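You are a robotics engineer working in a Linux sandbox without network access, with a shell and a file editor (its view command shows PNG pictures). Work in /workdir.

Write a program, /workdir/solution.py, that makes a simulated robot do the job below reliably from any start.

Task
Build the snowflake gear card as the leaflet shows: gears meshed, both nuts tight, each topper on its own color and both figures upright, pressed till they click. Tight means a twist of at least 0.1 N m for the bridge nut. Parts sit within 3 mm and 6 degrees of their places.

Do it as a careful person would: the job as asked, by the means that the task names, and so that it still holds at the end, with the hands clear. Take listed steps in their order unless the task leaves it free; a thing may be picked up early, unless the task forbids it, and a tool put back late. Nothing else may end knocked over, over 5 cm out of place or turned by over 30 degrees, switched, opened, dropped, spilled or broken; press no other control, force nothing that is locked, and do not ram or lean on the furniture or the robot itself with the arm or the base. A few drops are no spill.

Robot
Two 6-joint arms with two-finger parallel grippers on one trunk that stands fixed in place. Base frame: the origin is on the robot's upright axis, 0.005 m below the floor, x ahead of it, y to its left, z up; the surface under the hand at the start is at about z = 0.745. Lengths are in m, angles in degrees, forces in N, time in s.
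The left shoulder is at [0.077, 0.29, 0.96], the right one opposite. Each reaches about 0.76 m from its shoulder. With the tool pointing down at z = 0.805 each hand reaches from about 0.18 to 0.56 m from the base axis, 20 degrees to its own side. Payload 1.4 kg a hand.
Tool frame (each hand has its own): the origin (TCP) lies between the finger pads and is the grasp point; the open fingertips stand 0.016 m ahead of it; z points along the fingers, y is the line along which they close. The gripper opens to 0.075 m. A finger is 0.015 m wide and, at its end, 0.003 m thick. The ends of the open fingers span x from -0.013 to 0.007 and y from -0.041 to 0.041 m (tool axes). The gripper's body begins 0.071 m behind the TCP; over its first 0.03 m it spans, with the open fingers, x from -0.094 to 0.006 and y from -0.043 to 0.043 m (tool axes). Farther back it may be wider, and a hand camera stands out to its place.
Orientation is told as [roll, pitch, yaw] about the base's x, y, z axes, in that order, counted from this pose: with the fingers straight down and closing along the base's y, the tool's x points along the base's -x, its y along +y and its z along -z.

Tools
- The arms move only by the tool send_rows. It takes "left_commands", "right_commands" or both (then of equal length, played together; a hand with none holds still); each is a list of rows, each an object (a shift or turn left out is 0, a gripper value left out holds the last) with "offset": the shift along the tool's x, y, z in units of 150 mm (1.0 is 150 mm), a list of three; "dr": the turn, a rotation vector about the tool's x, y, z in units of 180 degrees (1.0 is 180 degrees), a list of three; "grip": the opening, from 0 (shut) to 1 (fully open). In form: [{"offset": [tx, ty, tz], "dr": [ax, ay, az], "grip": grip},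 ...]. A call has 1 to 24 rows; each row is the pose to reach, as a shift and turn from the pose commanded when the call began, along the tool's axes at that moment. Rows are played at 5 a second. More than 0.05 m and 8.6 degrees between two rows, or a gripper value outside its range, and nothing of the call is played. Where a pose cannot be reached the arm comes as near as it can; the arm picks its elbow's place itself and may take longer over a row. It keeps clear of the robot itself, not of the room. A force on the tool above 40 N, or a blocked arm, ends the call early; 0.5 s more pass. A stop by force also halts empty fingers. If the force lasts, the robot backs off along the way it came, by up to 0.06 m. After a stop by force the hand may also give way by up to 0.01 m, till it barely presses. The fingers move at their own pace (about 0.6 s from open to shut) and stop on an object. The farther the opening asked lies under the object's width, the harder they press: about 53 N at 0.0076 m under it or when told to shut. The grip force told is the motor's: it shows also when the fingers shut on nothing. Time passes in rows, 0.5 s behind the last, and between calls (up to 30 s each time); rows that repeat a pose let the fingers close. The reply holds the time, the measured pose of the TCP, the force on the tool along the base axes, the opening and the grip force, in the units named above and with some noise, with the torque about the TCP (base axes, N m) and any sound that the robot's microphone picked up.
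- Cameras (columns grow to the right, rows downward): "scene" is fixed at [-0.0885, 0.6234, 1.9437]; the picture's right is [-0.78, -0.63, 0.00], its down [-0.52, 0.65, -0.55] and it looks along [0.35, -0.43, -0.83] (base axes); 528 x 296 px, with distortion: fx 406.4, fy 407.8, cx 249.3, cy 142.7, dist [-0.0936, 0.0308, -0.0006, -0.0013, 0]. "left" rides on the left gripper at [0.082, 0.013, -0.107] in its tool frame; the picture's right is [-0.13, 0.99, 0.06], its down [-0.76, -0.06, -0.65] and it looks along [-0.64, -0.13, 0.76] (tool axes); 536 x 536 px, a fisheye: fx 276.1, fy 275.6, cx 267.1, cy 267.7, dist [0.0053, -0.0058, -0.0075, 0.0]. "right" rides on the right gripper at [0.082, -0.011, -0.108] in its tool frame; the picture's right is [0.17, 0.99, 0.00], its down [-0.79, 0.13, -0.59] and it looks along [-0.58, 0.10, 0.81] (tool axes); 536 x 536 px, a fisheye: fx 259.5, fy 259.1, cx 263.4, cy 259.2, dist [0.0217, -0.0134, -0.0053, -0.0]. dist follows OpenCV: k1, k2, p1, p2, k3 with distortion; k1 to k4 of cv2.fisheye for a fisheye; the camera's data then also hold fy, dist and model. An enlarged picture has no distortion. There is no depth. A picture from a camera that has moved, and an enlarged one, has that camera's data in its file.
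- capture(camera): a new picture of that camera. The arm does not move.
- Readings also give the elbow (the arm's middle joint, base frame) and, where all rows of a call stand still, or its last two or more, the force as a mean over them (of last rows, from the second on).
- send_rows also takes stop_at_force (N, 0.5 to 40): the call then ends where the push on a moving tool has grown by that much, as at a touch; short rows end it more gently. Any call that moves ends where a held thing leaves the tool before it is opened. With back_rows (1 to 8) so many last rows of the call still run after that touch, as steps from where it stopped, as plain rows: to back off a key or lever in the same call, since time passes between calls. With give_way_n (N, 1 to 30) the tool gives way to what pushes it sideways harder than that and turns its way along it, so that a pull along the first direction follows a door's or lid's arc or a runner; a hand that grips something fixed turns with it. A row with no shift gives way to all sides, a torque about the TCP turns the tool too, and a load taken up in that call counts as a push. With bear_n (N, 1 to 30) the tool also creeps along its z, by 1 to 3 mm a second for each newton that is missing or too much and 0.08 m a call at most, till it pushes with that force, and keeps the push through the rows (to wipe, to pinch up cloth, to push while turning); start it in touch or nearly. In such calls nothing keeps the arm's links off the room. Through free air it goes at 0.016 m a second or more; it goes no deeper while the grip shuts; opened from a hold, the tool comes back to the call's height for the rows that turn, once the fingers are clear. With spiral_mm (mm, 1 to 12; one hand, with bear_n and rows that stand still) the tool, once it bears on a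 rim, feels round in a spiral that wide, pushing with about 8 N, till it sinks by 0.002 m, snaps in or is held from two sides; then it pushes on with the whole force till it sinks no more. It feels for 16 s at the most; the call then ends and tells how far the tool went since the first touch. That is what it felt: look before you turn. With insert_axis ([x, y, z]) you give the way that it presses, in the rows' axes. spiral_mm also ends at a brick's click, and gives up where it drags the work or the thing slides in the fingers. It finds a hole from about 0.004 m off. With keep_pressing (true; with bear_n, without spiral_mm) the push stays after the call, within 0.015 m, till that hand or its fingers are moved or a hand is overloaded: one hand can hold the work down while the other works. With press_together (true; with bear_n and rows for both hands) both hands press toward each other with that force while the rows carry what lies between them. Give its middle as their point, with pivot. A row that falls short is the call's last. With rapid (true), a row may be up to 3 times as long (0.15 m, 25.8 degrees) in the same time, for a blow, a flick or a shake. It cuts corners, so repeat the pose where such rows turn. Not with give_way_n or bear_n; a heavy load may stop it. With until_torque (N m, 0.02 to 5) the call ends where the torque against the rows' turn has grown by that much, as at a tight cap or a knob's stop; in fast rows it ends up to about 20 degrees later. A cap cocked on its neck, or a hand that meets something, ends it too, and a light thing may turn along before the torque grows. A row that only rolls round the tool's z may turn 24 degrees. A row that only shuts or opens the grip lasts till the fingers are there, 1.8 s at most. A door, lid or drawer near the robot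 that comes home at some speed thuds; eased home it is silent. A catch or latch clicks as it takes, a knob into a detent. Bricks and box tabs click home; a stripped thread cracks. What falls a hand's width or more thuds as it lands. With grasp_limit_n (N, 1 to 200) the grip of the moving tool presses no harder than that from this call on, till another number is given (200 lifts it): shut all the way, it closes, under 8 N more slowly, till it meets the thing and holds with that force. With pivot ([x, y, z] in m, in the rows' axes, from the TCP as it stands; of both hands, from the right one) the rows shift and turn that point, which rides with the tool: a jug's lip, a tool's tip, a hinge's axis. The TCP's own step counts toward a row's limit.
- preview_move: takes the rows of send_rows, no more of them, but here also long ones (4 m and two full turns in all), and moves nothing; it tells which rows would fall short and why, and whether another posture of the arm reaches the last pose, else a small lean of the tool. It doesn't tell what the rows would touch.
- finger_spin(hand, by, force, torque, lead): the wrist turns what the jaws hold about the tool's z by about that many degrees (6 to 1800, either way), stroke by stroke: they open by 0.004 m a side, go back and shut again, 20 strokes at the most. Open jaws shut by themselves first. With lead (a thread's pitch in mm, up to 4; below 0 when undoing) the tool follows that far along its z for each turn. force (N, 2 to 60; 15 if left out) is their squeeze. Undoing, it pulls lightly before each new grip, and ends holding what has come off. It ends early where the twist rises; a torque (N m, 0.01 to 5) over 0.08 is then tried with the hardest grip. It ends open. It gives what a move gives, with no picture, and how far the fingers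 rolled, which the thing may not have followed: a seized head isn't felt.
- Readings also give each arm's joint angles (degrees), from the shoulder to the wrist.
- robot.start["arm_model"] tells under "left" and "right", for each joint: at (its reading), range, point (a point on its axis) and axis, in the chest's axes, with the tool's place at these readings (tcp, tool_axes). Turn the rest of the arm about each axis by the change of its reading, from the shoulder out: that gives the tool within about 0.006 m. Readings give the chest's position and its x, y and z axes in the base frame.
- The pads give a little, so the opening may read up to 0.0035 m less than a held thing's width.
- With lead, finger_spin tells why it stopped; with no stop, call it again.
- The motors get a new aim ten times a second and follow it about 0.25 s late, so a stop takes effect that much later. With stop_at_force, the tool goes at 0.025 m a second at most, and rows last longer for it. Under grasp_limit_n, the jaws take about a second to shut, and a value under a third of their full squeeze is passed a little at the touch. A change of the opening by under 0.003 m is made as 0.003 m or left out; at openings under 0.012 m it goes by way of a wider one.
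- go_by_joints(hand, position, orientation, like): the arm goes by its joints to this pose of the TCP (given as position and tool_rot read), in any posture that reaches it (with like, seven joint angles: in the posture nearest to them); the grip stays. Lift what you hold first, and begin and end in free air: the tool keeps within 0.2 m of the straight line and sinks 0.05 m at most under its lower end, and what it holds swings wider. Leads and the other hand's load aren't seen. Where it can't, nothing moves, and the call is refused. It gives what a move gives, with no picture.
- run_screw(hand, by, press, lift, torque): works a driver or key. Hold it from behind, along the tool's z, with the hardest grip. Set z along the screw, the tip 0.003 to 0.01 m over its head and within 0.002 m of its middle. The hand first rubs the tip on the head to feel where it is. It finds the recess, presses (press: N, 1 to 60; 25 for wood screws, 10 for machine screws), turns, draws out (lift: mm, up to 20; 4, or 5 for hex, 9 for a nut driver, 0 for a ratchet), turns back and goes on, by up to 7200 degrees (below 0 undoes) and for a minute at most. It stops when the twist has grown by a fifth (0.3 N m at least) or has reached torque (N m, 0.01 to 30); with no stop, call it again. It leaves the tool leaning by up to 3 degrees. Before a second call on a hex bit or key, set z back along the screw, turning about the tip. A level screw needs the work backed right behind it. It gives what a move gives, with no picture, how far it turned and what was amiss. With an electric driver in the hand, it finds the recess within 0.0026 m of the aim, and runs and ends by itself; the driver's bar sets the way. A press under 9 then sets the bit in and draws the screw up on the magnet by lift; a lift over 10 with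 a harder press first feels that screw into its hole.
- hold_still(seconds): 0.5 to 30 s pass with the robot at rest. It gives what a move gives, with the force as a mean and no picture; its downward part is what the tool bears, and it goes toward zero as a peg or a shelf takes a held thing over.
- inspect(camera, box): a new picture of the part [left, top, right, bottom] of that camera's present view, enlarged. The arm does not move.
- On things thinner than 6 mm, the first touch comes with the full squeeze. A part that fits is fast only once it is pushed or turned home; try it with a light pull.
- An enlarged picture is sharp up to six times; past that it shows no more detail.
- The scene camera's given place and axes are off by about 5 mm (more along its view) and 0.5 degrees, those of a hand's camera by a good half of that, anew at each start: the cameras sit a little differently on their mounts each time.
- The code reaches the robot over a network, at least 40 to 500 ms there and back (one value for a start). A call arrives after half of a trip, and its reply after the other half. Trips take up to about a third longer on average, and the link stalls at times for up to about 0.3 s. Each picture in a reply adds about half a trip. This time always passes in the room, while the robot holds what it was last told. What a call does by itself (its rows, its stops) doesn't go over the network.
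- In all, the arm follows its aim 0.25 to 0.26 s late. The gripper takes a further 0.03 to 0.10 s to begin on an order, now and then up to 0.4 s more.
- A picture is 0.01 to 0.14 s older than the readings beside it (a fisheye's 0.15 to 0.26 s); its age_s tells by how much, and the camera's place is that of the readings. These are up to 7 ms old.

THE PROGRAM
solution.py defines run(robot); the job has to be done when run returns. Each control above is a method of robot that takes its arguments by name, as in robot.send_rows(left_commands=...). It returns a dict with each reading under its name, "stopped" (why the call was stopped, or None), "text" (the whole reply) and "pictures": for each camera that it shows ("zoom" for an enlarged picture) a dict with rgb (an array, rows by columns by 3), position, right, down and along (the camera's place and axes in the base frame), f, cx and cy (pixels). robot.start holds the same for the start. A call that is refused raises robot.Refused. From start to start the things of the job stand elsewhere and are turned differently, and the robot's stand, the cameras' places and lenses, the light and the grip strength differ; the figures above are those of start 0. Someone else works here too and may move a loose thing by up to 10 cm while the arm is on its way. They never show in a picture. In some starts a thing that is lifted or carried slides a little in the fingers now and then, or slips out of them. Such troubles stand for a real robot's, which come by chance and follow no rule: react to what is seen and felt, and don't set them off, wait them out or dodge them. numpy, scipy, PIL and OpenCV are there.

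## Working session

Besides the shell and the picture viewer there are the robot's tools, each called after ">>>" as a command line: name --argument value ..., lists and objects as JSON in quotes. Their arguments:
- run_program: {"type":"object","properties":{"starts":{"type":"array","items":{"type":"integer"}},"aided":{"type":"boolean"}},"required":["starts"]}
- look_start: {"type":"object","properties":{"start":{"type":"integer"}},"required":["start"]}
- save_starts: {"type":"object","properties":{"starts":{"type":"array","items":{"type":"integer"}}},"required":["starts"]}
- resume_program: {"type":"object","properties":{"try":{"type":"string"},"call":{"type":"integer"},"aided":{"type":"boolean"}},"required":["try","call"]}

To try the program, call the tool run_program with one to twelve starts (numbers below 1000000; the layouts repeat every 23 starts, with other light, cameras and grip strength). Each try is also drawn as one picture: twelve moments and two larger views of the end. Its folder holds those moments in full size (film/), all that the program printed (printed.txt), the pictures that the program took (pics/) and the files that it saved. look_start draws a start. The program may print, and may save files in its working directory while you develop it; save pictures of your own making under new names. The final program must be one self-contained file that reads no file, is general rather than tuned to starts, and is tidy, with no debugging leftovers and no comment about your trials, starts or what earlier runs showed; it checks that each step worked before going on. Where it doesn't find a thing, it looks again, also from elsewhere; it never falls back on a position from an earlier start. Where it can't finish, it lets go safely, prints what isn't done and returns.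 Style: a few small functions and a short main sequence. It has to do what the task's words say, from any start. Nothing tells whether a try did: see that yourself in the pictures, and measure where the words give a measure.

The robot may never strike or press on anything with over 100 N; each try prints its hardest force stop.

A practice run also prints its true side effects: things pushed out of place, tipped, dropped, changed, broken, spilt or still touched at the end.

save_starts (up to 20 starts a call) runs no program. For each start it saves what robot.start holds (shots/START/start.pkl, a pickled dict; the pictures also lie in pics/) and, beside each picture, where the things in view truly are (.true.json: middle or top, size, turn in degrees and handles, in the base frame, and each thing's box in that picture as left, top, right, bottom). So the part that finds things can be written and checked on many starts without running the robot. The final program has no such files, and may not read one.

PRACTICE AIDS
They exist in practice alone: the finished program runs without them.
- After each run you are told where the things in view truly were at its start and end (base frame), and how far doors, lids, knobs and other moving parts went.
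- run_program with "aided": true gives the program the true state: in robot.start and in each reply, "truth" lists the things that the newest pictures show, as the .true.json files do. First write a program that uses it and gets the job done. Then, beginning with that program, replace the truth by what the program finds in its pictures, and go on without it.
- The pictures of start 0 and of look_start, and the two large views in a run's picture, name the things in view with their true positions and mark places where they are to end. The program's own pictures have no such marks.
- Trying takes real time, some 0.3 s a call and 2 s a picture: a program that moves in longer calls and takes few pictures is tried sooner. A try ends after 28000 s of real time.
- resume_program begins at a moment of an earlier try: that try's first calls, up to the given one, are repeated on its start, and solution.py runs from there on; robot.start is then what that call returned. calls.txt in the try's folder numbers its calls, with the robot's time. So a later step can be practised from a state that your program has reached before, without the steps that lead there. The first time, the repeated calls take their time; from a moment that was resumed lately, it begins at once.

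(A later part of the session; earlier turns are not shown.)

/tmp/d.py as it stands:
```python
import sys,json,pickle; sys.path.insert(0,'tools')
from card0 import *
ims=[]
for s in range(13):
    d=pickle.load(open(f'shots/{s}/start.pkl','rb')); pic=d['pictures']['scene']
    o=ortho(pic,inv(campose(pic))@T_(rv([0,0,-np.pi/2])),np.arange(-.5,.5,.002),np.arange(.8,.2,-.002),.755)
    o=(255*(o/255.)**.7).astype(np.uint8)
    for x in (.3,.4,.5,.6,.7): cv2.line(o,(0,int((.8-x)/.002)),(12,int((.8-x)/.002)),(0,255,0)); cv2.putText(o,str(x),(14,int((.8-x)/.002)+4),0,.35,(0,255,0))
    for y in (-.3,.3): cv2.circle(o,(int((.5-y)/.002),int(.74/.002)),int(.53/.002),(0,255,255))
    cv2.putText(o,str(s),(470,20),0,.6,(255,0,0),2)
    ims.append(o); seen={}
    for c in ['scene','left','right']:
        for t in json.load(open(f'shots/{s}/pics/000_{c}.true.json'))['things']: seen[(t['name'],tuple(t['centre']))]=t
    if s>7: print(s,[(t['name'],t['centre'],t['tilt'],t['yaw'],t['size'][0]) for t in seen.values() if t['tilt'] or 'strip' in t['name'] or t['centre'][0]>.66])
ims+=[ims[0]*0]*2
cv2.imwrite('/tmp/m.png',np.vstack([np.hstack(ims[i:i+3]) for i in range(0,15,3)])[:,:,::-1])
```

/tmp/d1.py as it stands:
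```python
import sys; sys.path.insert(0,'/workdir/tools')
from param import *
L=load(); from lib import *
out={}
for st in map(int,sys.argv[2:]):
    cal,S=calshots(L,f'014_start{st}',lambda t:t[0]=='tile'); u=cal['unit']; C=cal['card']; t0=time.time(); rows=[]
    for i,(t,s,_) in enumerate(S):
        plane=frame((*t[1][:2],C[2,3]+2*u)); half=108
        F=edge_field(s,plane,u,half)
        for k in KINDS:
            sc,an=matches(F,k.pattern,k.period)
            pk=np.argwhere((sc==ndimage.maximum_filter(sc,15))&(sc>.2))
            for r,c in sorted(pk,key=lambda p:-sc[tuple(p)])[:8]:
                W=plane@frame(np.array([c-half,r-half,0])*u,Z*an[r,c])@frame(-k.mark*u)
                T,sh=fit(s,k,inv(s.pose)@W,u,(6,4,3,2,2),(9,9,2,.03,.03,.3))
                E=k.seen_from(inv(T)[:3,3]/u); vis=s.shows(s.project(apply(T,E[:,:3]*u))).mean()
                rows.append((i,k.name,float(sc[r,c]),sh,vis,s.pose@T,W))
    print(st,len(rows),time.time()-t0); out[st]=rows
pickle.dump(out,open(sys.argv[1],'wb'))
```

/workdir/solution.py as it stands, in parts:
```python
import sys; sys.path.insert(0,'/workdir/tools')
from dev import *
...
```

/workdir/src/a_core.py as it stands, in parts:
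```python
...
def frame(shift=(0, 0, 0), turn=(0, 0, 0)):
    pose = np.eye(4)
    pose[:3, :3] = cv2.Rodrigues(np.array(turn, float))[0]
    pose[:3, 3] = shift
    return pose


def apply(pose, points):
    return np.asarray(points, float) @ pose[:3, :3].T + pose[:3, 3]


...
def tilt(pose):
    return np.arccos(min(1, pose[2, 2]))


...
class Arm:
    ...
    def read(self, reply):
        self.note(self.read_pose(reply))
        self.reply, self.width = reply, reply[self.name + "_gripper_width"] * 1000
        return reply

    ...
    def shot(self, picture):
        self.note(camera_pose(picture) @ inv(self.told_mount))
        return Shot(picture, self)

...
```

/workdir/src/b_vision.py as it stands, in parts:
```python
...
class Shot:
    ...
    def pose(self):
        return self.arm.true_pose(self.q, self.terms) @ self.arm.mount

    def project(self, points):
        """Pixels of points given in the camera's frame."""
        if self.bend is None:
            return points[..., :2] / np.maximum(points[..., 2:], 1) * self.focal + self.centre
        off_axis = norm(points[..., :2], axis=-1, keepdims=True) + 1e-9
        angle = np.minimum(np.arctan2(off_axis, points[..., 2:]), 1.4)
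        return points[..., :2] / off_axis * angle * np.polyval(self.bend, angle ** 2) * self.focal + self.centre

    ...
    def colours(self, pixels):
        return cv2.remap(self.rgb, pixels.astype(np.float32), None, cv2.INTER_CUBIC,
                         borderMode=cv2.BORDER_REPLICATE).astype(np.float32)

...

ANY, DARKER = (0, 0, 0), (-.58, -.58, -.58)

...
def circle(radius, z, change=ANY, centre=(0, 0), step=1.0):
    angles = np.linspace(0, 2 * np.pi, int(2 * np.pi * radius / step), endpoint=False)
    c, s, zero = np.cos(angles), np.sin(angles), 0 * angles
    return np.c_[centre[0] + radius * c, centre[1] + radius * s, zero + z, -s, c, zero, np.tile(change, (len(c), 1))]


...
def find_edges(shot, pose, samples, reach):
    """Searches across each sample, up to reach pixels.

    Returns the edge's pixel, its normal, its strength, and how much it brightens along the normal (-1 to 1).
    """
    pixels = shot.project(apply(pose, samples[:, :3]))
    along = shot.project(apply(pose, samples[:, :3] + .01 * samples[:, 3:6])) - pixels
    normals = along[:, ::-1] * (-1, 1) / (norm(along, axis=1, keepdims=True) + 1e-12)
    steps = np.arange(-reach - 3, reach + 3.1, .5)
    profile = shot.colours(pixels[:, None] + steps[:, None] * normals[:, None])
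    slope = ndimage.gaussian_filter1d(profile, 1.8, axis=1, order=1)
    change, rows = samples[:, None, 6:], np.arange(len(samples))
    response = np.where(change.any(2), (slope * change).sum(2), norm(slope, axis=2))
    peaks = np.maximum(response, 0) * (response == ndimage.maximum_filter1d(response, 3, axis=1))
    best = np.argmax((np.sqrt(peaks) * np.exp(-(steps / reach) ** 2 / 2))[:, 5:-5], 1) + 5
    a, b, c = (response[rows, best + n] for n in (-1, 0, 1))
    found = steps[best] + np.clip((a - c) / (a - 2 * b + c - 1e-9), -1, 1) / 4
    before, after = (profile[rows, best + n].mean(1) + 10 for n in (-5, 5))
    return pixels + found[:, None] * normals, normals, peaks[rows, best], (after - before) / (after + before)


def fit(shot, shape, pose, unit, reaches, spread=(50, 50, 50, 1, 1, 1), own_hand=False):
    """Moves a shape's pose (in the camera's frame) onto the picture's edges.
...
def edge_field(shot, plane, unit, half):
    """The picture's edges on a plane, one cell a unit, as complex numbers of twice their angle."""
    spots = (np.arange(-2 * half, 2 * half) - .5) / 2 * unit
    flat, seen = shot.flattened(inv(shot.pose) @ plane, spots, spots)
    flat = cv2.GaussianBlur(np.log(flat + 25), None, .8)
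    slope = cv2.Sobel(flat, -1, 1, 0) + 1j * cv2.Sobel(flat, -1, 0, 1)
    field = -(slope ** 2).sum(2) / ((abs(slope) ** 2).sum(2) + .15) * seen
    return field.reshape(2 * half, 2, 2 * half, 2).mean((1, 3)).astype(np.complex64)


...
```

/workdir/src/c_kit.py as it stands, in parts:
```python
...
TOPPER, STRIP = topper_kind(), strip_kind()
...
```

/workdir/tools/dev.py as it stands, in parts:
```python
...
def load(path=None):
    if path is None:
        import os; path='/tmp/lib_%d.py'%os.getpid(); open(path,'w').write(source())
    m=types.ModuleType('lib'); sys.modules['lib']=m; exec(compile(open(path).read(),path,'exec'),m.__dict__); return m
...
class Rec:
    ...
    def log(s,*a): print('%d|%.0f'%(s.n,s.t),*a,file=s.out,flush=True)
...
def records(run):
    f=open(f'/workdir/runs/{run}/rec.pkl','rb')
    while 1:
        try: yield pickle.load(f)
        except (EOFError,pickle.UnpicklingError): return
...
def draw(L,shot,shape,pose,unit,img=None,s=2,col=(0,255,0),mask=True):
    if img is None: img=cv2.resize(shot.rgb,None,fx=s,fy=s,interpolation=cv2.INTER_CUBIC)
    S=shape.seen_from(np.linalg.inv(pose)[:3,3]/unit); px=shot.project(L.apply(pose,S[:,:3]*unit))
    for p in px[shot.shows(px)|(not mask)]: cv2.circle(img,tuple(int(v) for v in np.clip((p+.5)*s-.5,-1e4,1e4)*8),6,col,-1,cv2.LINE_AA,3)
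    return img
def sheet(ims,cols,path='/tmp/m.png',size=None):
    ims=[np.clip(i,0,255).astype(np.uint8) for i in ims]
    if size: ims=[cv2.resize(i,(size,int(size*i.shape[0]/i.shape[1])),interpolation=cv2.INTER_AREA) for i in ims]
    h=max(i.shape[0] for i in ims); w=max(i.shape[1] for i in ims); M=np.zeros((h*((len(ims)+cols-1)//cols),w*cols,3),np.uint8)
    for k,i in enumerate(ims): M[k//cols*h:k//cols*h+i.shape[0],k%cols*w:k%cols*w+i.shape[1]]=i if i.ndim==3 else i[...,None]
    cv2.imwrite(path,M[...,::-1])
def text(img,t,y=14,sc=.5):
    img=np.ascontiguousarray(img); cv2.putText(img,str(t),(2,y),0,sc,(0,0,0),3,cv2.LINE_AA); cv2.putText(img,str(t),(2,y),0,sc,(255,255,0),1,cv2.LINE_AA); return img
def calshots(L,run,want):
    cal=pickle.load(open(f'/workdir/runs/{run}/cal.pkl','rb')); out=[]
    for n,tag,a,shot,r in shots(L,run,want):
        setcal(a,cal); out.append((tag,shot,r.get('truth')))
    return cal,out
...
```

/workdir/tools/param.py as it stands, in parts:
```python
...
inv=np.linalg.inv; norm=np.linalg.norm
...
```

```bash
cd /workdir && cat >> tools/dev.py <<'E'
def truth(st):
    import json; out=[]
    ls=[json.load(open(f)) for f in glob.glob(f'/workdir/shots/{st}/pics/*.true.json')]
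    ls+=[r.get('truth') or [] for _,_,r,_ in records(f'014_start{st}')]
    for l in ls:
        if isinstance(l,dict): l=l.get('things') or l.get('truth') or []
        for t in l:
            if 'centre' in t and not any(o['name']==t['name'] and np.linalg.norm(np.subtract(o['centre'],t['centre']))<.004 for o in out): out.append(t)
    return out
def kindname(n): return next((k for k in('topper','spacer','nut','strip','mug') if k in n),'gingerbread man' if 'ginger' in n else n)
E
cat > /tmp/d2.py <<'E'
import sys; sys.path.insert(0,'/workdir/tools')
from param import *
import os
D={**pickle.load(open('/tmp/da.pkl','rb')),**pickle.load(open('/tmp/db.pkl','rb'))}
if not os.path.exists('/tmp/truth.pkl'): pickle.dump({st:truth(st) for st in D},open('/tmp/truth.pkl','wb'))
TR=pickle.load(open('/tmp/truth.pkl','rb')); print({st:len(t) for st,t in TR.items()}, {t['name'] for T in TR.values() for t in T})
names=['gear','topper','nut','spacer','strip','mug','man','stick']; ims=[np.full((400,400,3),255,np.uint8) for n in names]
for im in ims: im[::40]=200; im[:,::40]=200
for st,rows in D.items():
    for i,name,sc,sh,vis,T,W in rows:
        ok=any(kindname(t['name'])==name and norm(np.array(t['centre'][:2])*1000-T[:2,3])<9 for t in TR[st])
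        has=sum(kindname(t['name'])==name for t in TR[st])>=dict(topper=6,nut=2,spacer=2).get(name,1)
        im=ims[[n in name for n in names].index(True)]
        cv2.circle(im,(int(sc*400),int(399-sh*399)),2,(0,170,0) if ok else (255,0,0) if has else (0,0,255),-1)
sheet([text(i,n) for i,n in zip(ims,names)],4)
E
python /tmp/d2.py
```

```text
{0: 18, 1: 16, 2: 18, 3: 19, 4: 17, 5: 17, 6: 16, 7: 21, 8: 17, 9: 18, 10: 17, 11: 19, 12: 20} {'teal snowflake topper', 'blue gear', 'pink snowflake topper', 'red gear', 'steel spacer', 'blue snowflake topper', 'red snowflake topper', 'bridge nut', 'cocoa mug figure', 'yellow gear', 'snowy back panel', 'teal gear', 'gear card leaflet', 'green snowflake topper', 'pink gear', 'green gear', 'brown project board', 'yellow snowflake topper', 'gingerbread figure', 'white bridge strip'}
```

View /tmp/m.png

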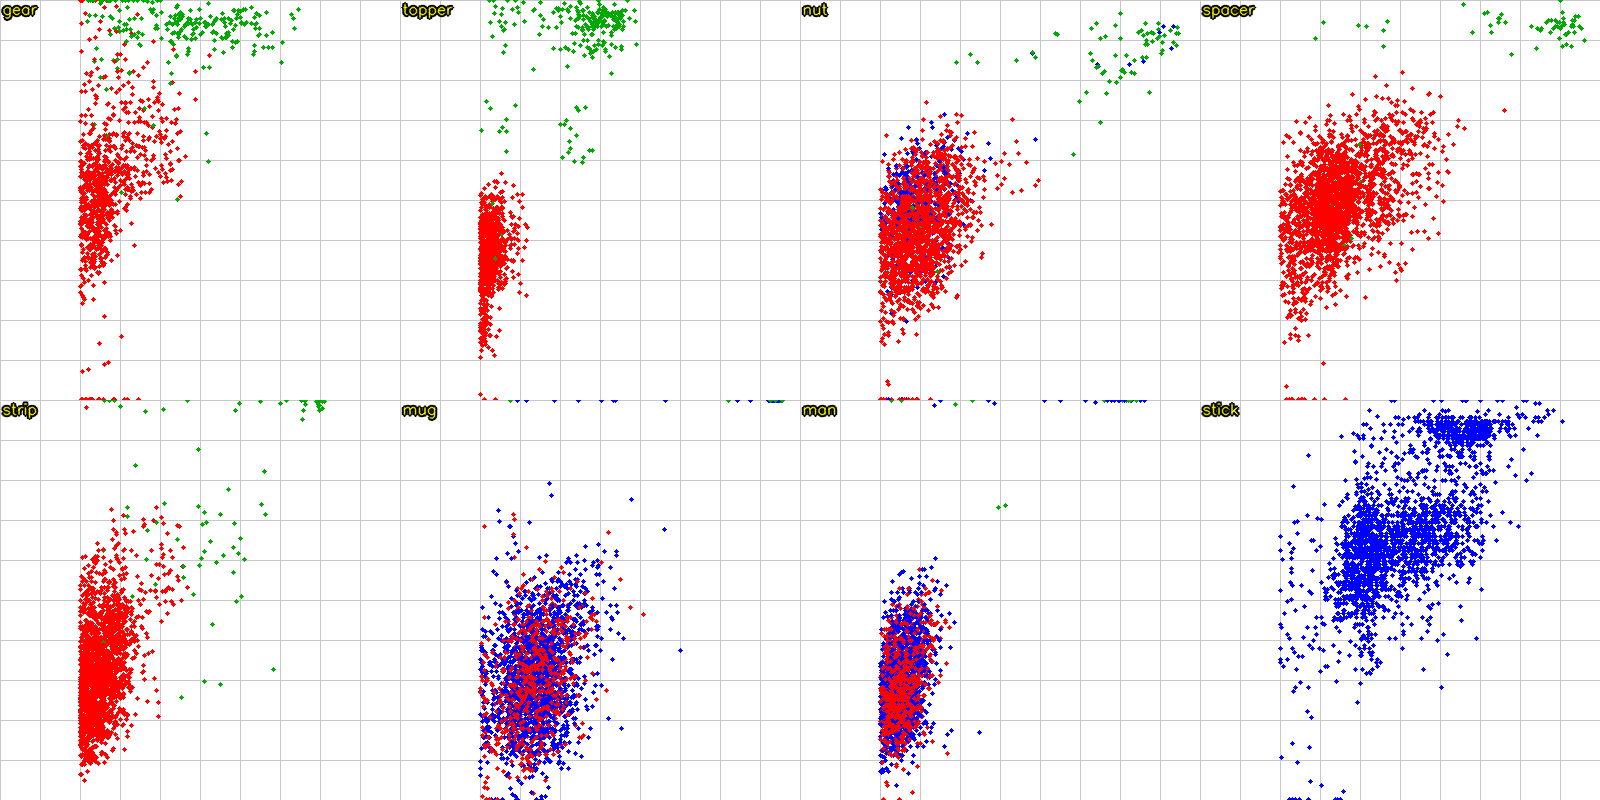

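```bash
cd /workdir && cat > /tmp/d3.py <<'E'
import sys; sys.path.insert(0,'/workdir/tools')
from param import *
L=load(); from lib import *
D={**pickle.load(open('/tmp/da.pkl','rb')),**pickle.load(open('/tmp/db.pkl','rb'))}; TR=pickle.load(open('/tmp/truth.pkl','rb'))
K={k.name:k for k in KINDS}; ims=[]
for st,rows in sorted(D.items()):
    cal,S=calshots(L,f'014_start{st}',lambda t:t[0]=='tile'); u=cal['unit']
    for t in TR[st]:
        if kindname(t['name']) not in K: continue
        R=[r for r in rows if r[1]==kindname(t['name']) and norm(np.array(t['centre'][:2])*1000-r[5][:2,3])<9 and r[4]>(.9 if 'strip' not in r[1] else .3)]
        if not R or max(r[3] for r in R)<.88:
            print(st,t['name'],t['tilt'],[(round(r[2],2),round(float(r[3]),2)) for r in R])
            c=np.array(t['centre'])*1000
            s=min(S,key=lambda x:norm(x[0][1]-c))[1]; p=(s.project(apply(inv(s.pose),c))*4).astype(int).clip(150,536*4-150)
            im=draw(L,s,K[R[0][1]],inv(s.pose)@R[0][5],u,s=4) if R and 0 else cv2.resize(s.rgb,None,fx=4,fy=4,interpolation=cv2.INTER_CUBIC)
            ims.append(text(im[p[1]-150:p[1]+150,p[0]-150:p[0]+150][::-1,::-1],f"{st} {t['name']}"))
sheet(ims,6)
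E
python /tmp/d3.py
```

```text
1 white bridge strip 16 [(0.6, 0.51), (0.68, 0.32), (0.65, 0.74)]
1 bridge nut 0 [(0.86, 0.86), (0.84, 0.81)]
2 green gear 10 [(0.29, 0.85)]
2 yellow snowflake topper 0 [(0.46, 0.61)]
3 yellow gear 14 [(0.52, 0.67), (0.44, 0.5)]
4 red gear 0 []
4 green gear 8 [(0.28, 0.85), (0.25, 0.85)]
4 pink gear 0 [(0.32, 0.82)]
4 teal gear 13 [(0.32, 0.81)]
4 red snowflake topper 0 [(0.53, 0.82), (0.49, 0.88)]
5 yellow gear 13 [(0.3, 0.52)]
5 bridge nut 0 [(0.7, 0.75)]
5 bridge nut 0 [(0.76, 0.82), (0.76, 0.82)]
6 steel spacer 0 [(0.78, 0.86), (0.84, 0.88)]
6 steel spacer 32 [(0.4, 0.54)]
6 bridge nut 10 [(0.81, 0.83)]
7 red gear 11 [(0.27, 0.66)]
7 blue gear 0 [(0.29, 0.83), (0.24, 0.88)]
8 green gear 0 [(0.44, 0.86)]
8 yellow snowflake topper 0 [(0.46, 0.59), (0.27, 0.67)]
8 pink snowflake topper 0 [(0.51, 0.88), (0.48, 0.87)]
8 teal snowflake topper 0 [(0.48, 0.87)]
8 bridge nut 0 [(0.8, 0.81)]
9 pink snowflake topper 0 [(0.47, 0.88)]
10 red gear 0 [(0.47, 0.88)]
10 white bridge strip 20 [(0.55, 0.29), (0.33, 0.51), (0.56, 0.61), (0.59, 0.49)]
10 pink snowflake topper 42 []
11 bridge nut 0 [(0.77, 0.8)]
11 gingerbread figure 0 [(0.5, 0.73), (0.51, 0.74)]
12 green gear 13 [(0.36, 0.73), (0.43, 0.79)]
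12 yellow gear 13 [(0.38, 0.68), (0.52, 0.6)]
12 bridge nut 37 [(0.68, 0.61)]
```

View /tmp/m.png

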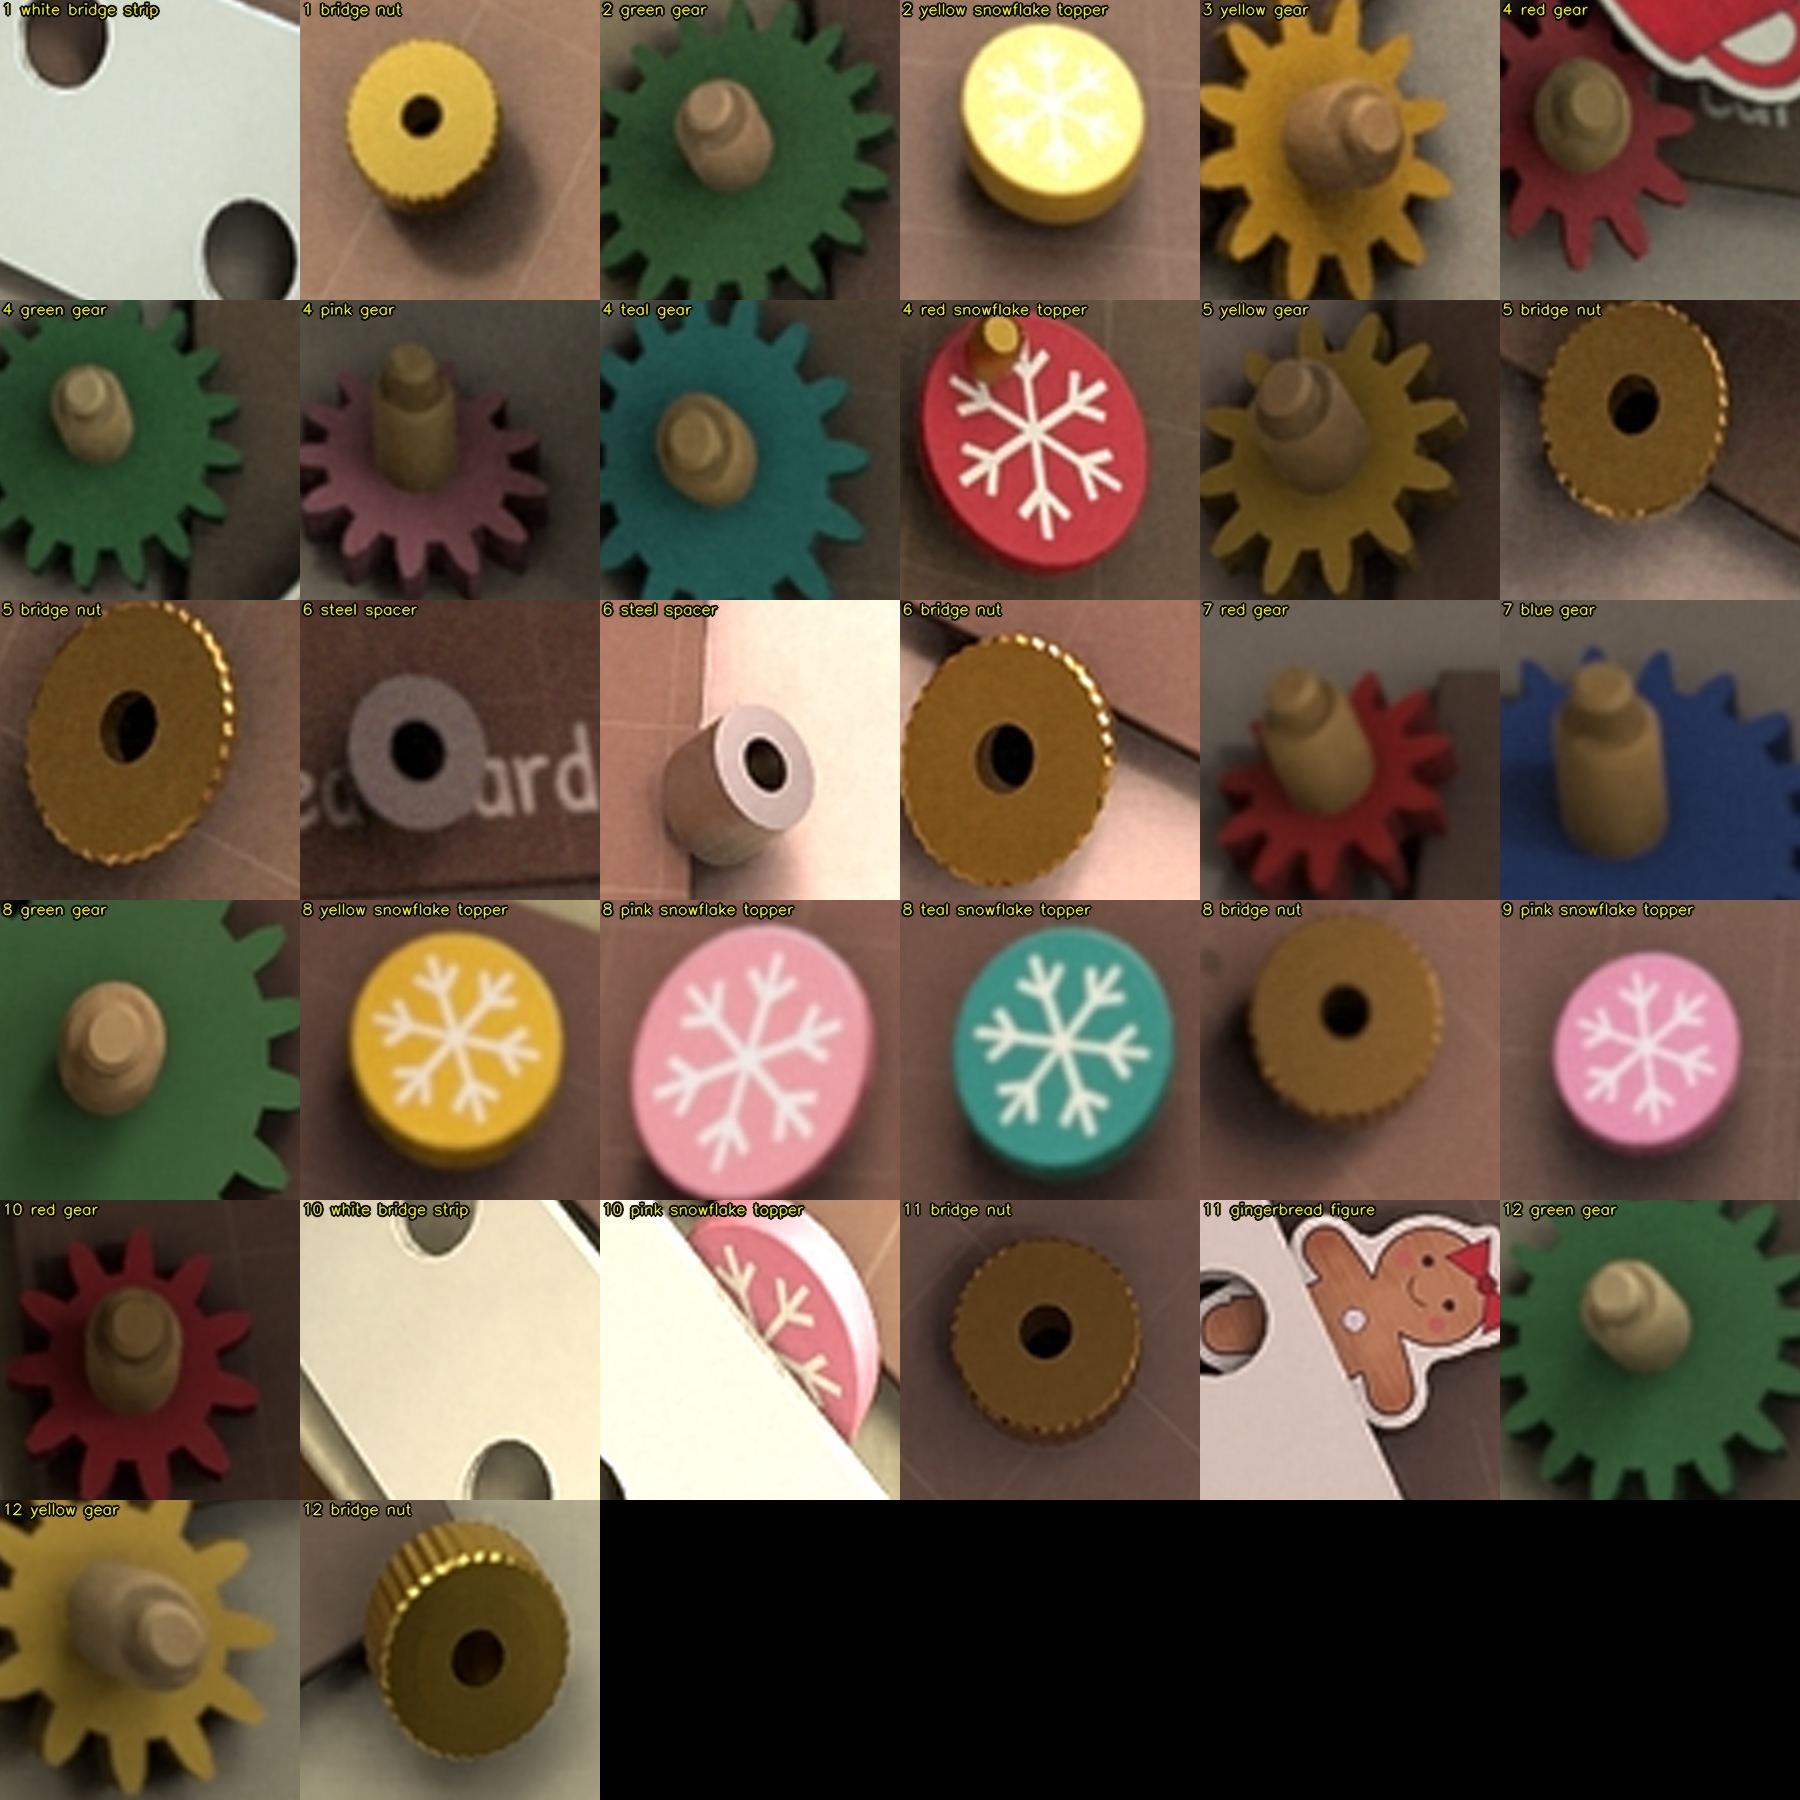

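```bash
cd /workdir && python - <<'E'
s=open('src/b_vision.py').read()
s=s.replace('''    return pixels + found[:, None] * normals, normals, peaks[rows, best], (after - before) / (after + before)
''','''    edge = pixels + found[:, None] * normals
    a, b, c, d = (shot.colours((edge + i * normals + j * normals[:, ::-1] * (1, -1))[None])[0] for i in (-1, 1) for j in (-1, 1))
    aligned = norm(a - b + c - d, axis=1) < (.45 + .05 * reach) * norm(a + b - c - d, axis=1)
    return edge, normals, peaks[rows, best] * aligned, (after - before) / (after + before)
''')
s=s.replace('ANY, DARKER = (0, 0, 0), (-.58, -.58, -.58)','ANY, DARKER = (0, 0, 0), (-.5, -1, -.25)')
s=s.replace('''    field = -(slope ** 2).sum(2) / ((abs(slope) ** 2).sum(2) + .15) * seen
''','''    energy = (abs(slope) ** 2).sum(2)
    field = -(slope ** 2).sum(2) / (energy + .02 + 6 * np.median(np.r_[energy[seen], 0])) * seen
''')
open('src/b_vision.py','w').write(s)
s=open('src/c_kit.py').read()
s+='''def settle(shot, kind, pose, unit):
    """Fits a part that lies about there, level or leaning on something. Returns its pose and the share of edges met."""
    leans = [(0, 0, 0)] + [(size * np.cos(way), size * np.sin(way), 0) for size in (.25, .55) for way in np.arange(8) * np.pi / 4]
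    pixel = shot.focal[0] * unit / norm(shot.pose[:3, 3] - pose[:3, 3])
    fits, spread = [], (9, 9, 2 + norm(kind.mark[:2]) / 4, .05, .05, .3)
    for lean in leans:
        guess = inv(shot.pose) @ pose @ frame(kind.mark * unit, lean) @ frame(-kind.mark * unit)
        seen, share = fit(shot, kind, guess, unit, (4 + round(pixel), 3 + round(pixel / 2), 3, 2, 2), spread)
        fits.append((shot.pose @ seen, share))
        if not .3 < fits[0][1] < .9:
            break
    return max(fits, key=lambda found: found[1] - tilt(found[0]) / 10)


'''
open('src/c_kit.py','w').write(s)
s=open('/tmp/d1.py').read()
s=s.replace("T,sh=fit(s,k,inv(s.pose)@W,u,(6,4,3,2,2),(9,9,2,.03,.03,.3))","T,sh=settle(s,k,W,u); T=inv(s.pose)@T").replace("[:8]","[:5 if k is TOPPER else 3]").replace("sc>.2","sc>.25")
s=s.replace("                rows.append","                if vis>(.8 if k is not STRIP else .2): rows.append")
open('/tmp/d1.py','w').write(s)
E
export OMP_NUM_THREADS=1; python /tmp/d1.py /tmp/da.pkl 0 1 2 3 4 5 6 & python /tmp/d1.py /tmp/db.pkl 7 8 9 10 11 12; wait; python /tmp/d2.py >/dev/null
```

```text
7 486 42.670281410217285
8 471 40.85427641868591
9 445 38.390995502471924
10 485 41.766879081726074
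11 463 42.80704689025879
12 482 42.8133430480957
0 486 44.13795495033264
1 468 44.74301815032959
2 450 43.430845499038696
3 451 42.50907254219055
4 481 49.48193645477295
5 435 46.533304929733276
6 450 46.70379281044006
```

View /tmp/m.png

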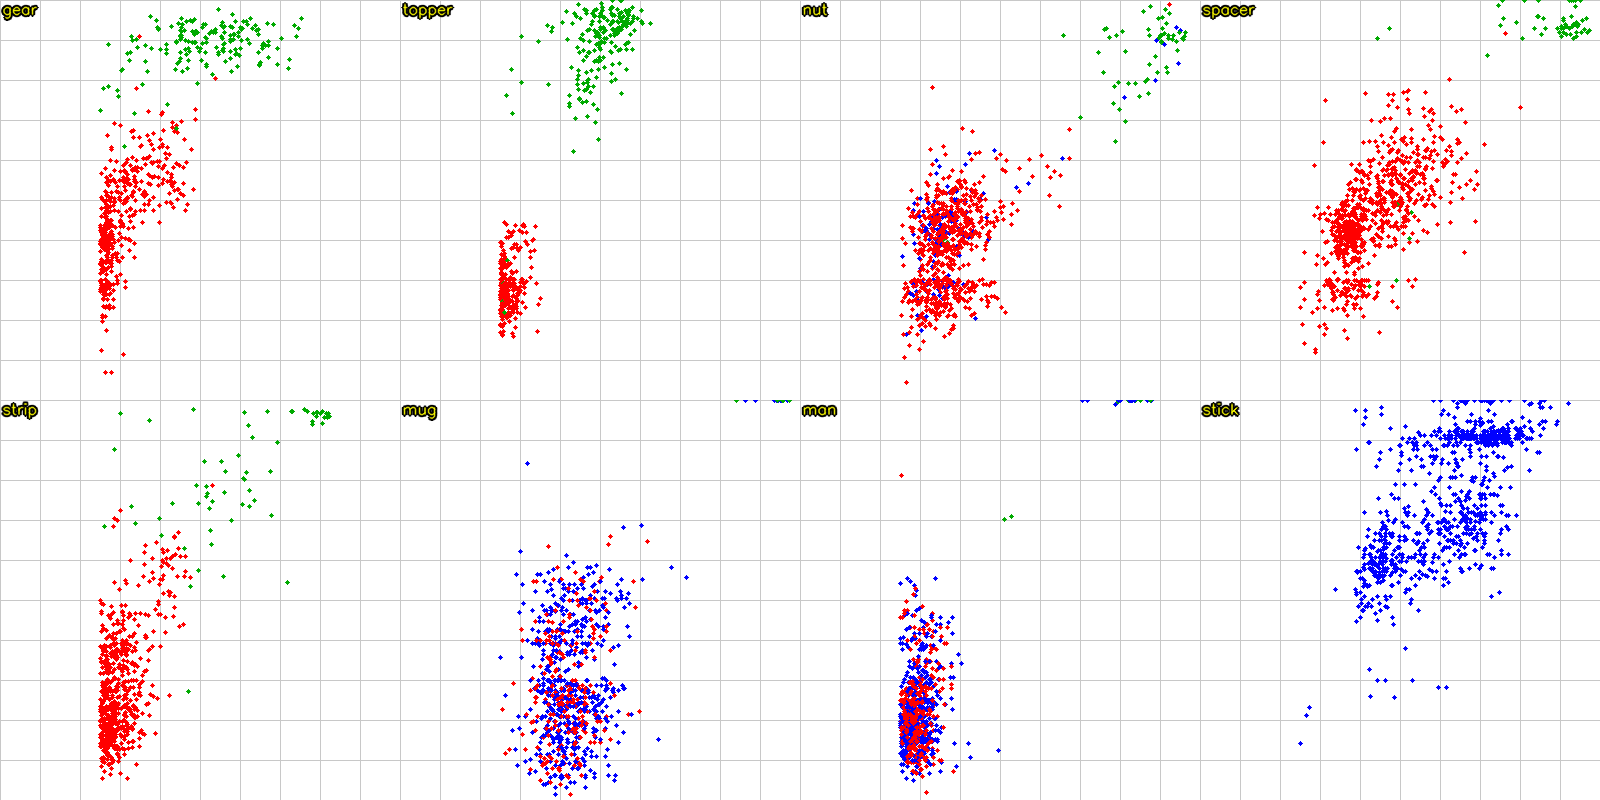

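```bash
cd /workdir && cat > /tmp/d4.py <<'E'
import sys; sys.path.insert(0,'/workdir/tools')
from param import *
L=load(); from lib import *
D={**pickle.load(open('/tmp/da.pkl','rb')),**pickle.load(open('/tmp/db.pkl','rb'))}; TR=pickle.load(open('/tmp/truth.pkl','rb'))
K={k.name:k for k in KINDS}; ims=[np.full((600,600,3),255,np.uint8) for n in range(3)]; fal=[]
for im in ims: im[::100]=200; im[:,::100]=200
col=dict(red=(255,0,0),green=(0,160,0),yellow=(220,200,0),blue=(0,0,255),pink=(255,100,255),teal=(0,200,200),bridge=(120,80,0),steel=(0,0,0))
for st,rows in sorted(D.items()):
    cal,S=calshots(L,f'014_start{st}',lambda t:t[0]=='tile'); u=cal['unit']
    for t in TR[st]:
        if t['name'] in('snowy back panel','brown project board','cocoa mug figure','gingerbread figure'): print(st,t['name'],np.array(t['size'])*1000/u,t['foot_top_z'],'%.1f %.3f'%(cal['card'][2,3],u))
        if t['name'].split()[0] not in col or 'board' in t['name']: continue
        for r in rows:
            if r[1]==kindname(t['name']) and norm(np.array(t['centre'][:2])*1000-r[5][:2,3])<9 and r[3]>.6:
                s=S[r[0]][1]; k=K[r[1]]; T=inv(s.pose)@r[5]
                rad=9.3 if k is TOPPER else 6 if k is NUT else 4.5 if k is SPACER else k.solids[0][2]-5.5
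                c=np.median(s.colours(s.project(apply(T,circle(rad,k.mark[2])[:,:3]*u))[None])[0],0); w=s.colours(s.project(apply(T,k.mark*u))[None,None])[0,0]
                for im,x in([(ims[0],np.log(c+10)),(ims[1],np.log((c+10)/(w+10)))] if k is TOPPER else [(ims[2],np.log(c+10))]):
                    cv2.circle(im,(int(300+200*(x[0]-x[1])),int(300-200*(x[2]-x[1]))),3,col[t['name'].split()[0]],-1)
    for r in rows:
        if r[1] in('spacer','nut','mug') and r[3]+r[2]/2>{'spacer':.98,'nut':.85,'mug':.9}[r[1]] and r[3]<.99 and not any(norm(np.array(t['centre'][:2])*1000-r[5][:2,3])<15 for t in TR[st]):
            s=S[r[0]][1]; p=(s.project(apply(inv(s.pose),r[5][:3,3]))*2).astype(int).clip(75,536*2-75)
            fal.append(text(draw(L,s,K[r[1]],inv(s.pose)@r[5],u,s=2)[p[1]-75:p[1]+75,p[0]-75:p[0]+75][::-1,::-1],'%d %s %.2f %.2f'%(st,r[1],r[2],r[3]),sc=.4))
sheet(ims,3,'/tmp/a.png'); sheet(fal[:48],12,'/tmp/b.png'); cv2.imwrite('/tmp/m.png',np.vstack([cv2.imread('/tmp/a.png'),cv2.imread('/tmp/b.png')]))
E
python /tmp/d4.py
```

```text
0 gingerbread figure [23.47 33.73  8.07] [0.751, 0.762] 759.2 1.364
2 gingerbread figure [23.46 33.51  8.38] [0.754, 0.763] 763.9 1.194
3 gingerbread figure [22.99 34.12  8.16] [0.746, 0.757] 753.9 1.348
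3 cocoa mug figure [32.63 28.92  8.16] [0.746, 0.757] 753.9 1.348
7 cocoa mug figure [32.1  29.05  8.41] [0.751, 0.762] 757.7 1.308
7 brown project board [546.53 256.83  11.47] [0.745, 0.76] 757.7 1.308
7 snowy back panel [220.14 105.48  26.75] [0.751, 0.786] 757.7 1.308
9 gingerbread figure [23.38 33.4   8.35] [0.736, 0.747] 749.1 1.198
11 gingerbread figure [23.38 33.86  8.06] [0.755, 0.765] 761.7 1.240
11 cocoa mug figure [32.25 29.03  8.06] [0.755, 0.765] 761.7 1.240
12 gingerbread figure [23.47 33.63  7.82] [0.753, 0.763] 762.1 1.278
12 cocoa mug figure [32.07 28.94  7.82] [0.753, 0.763] 762.1 1.278
12 snowy back panel [219.8  104.82  26.59] [0.753, 0.787] 762.1 1.278
```

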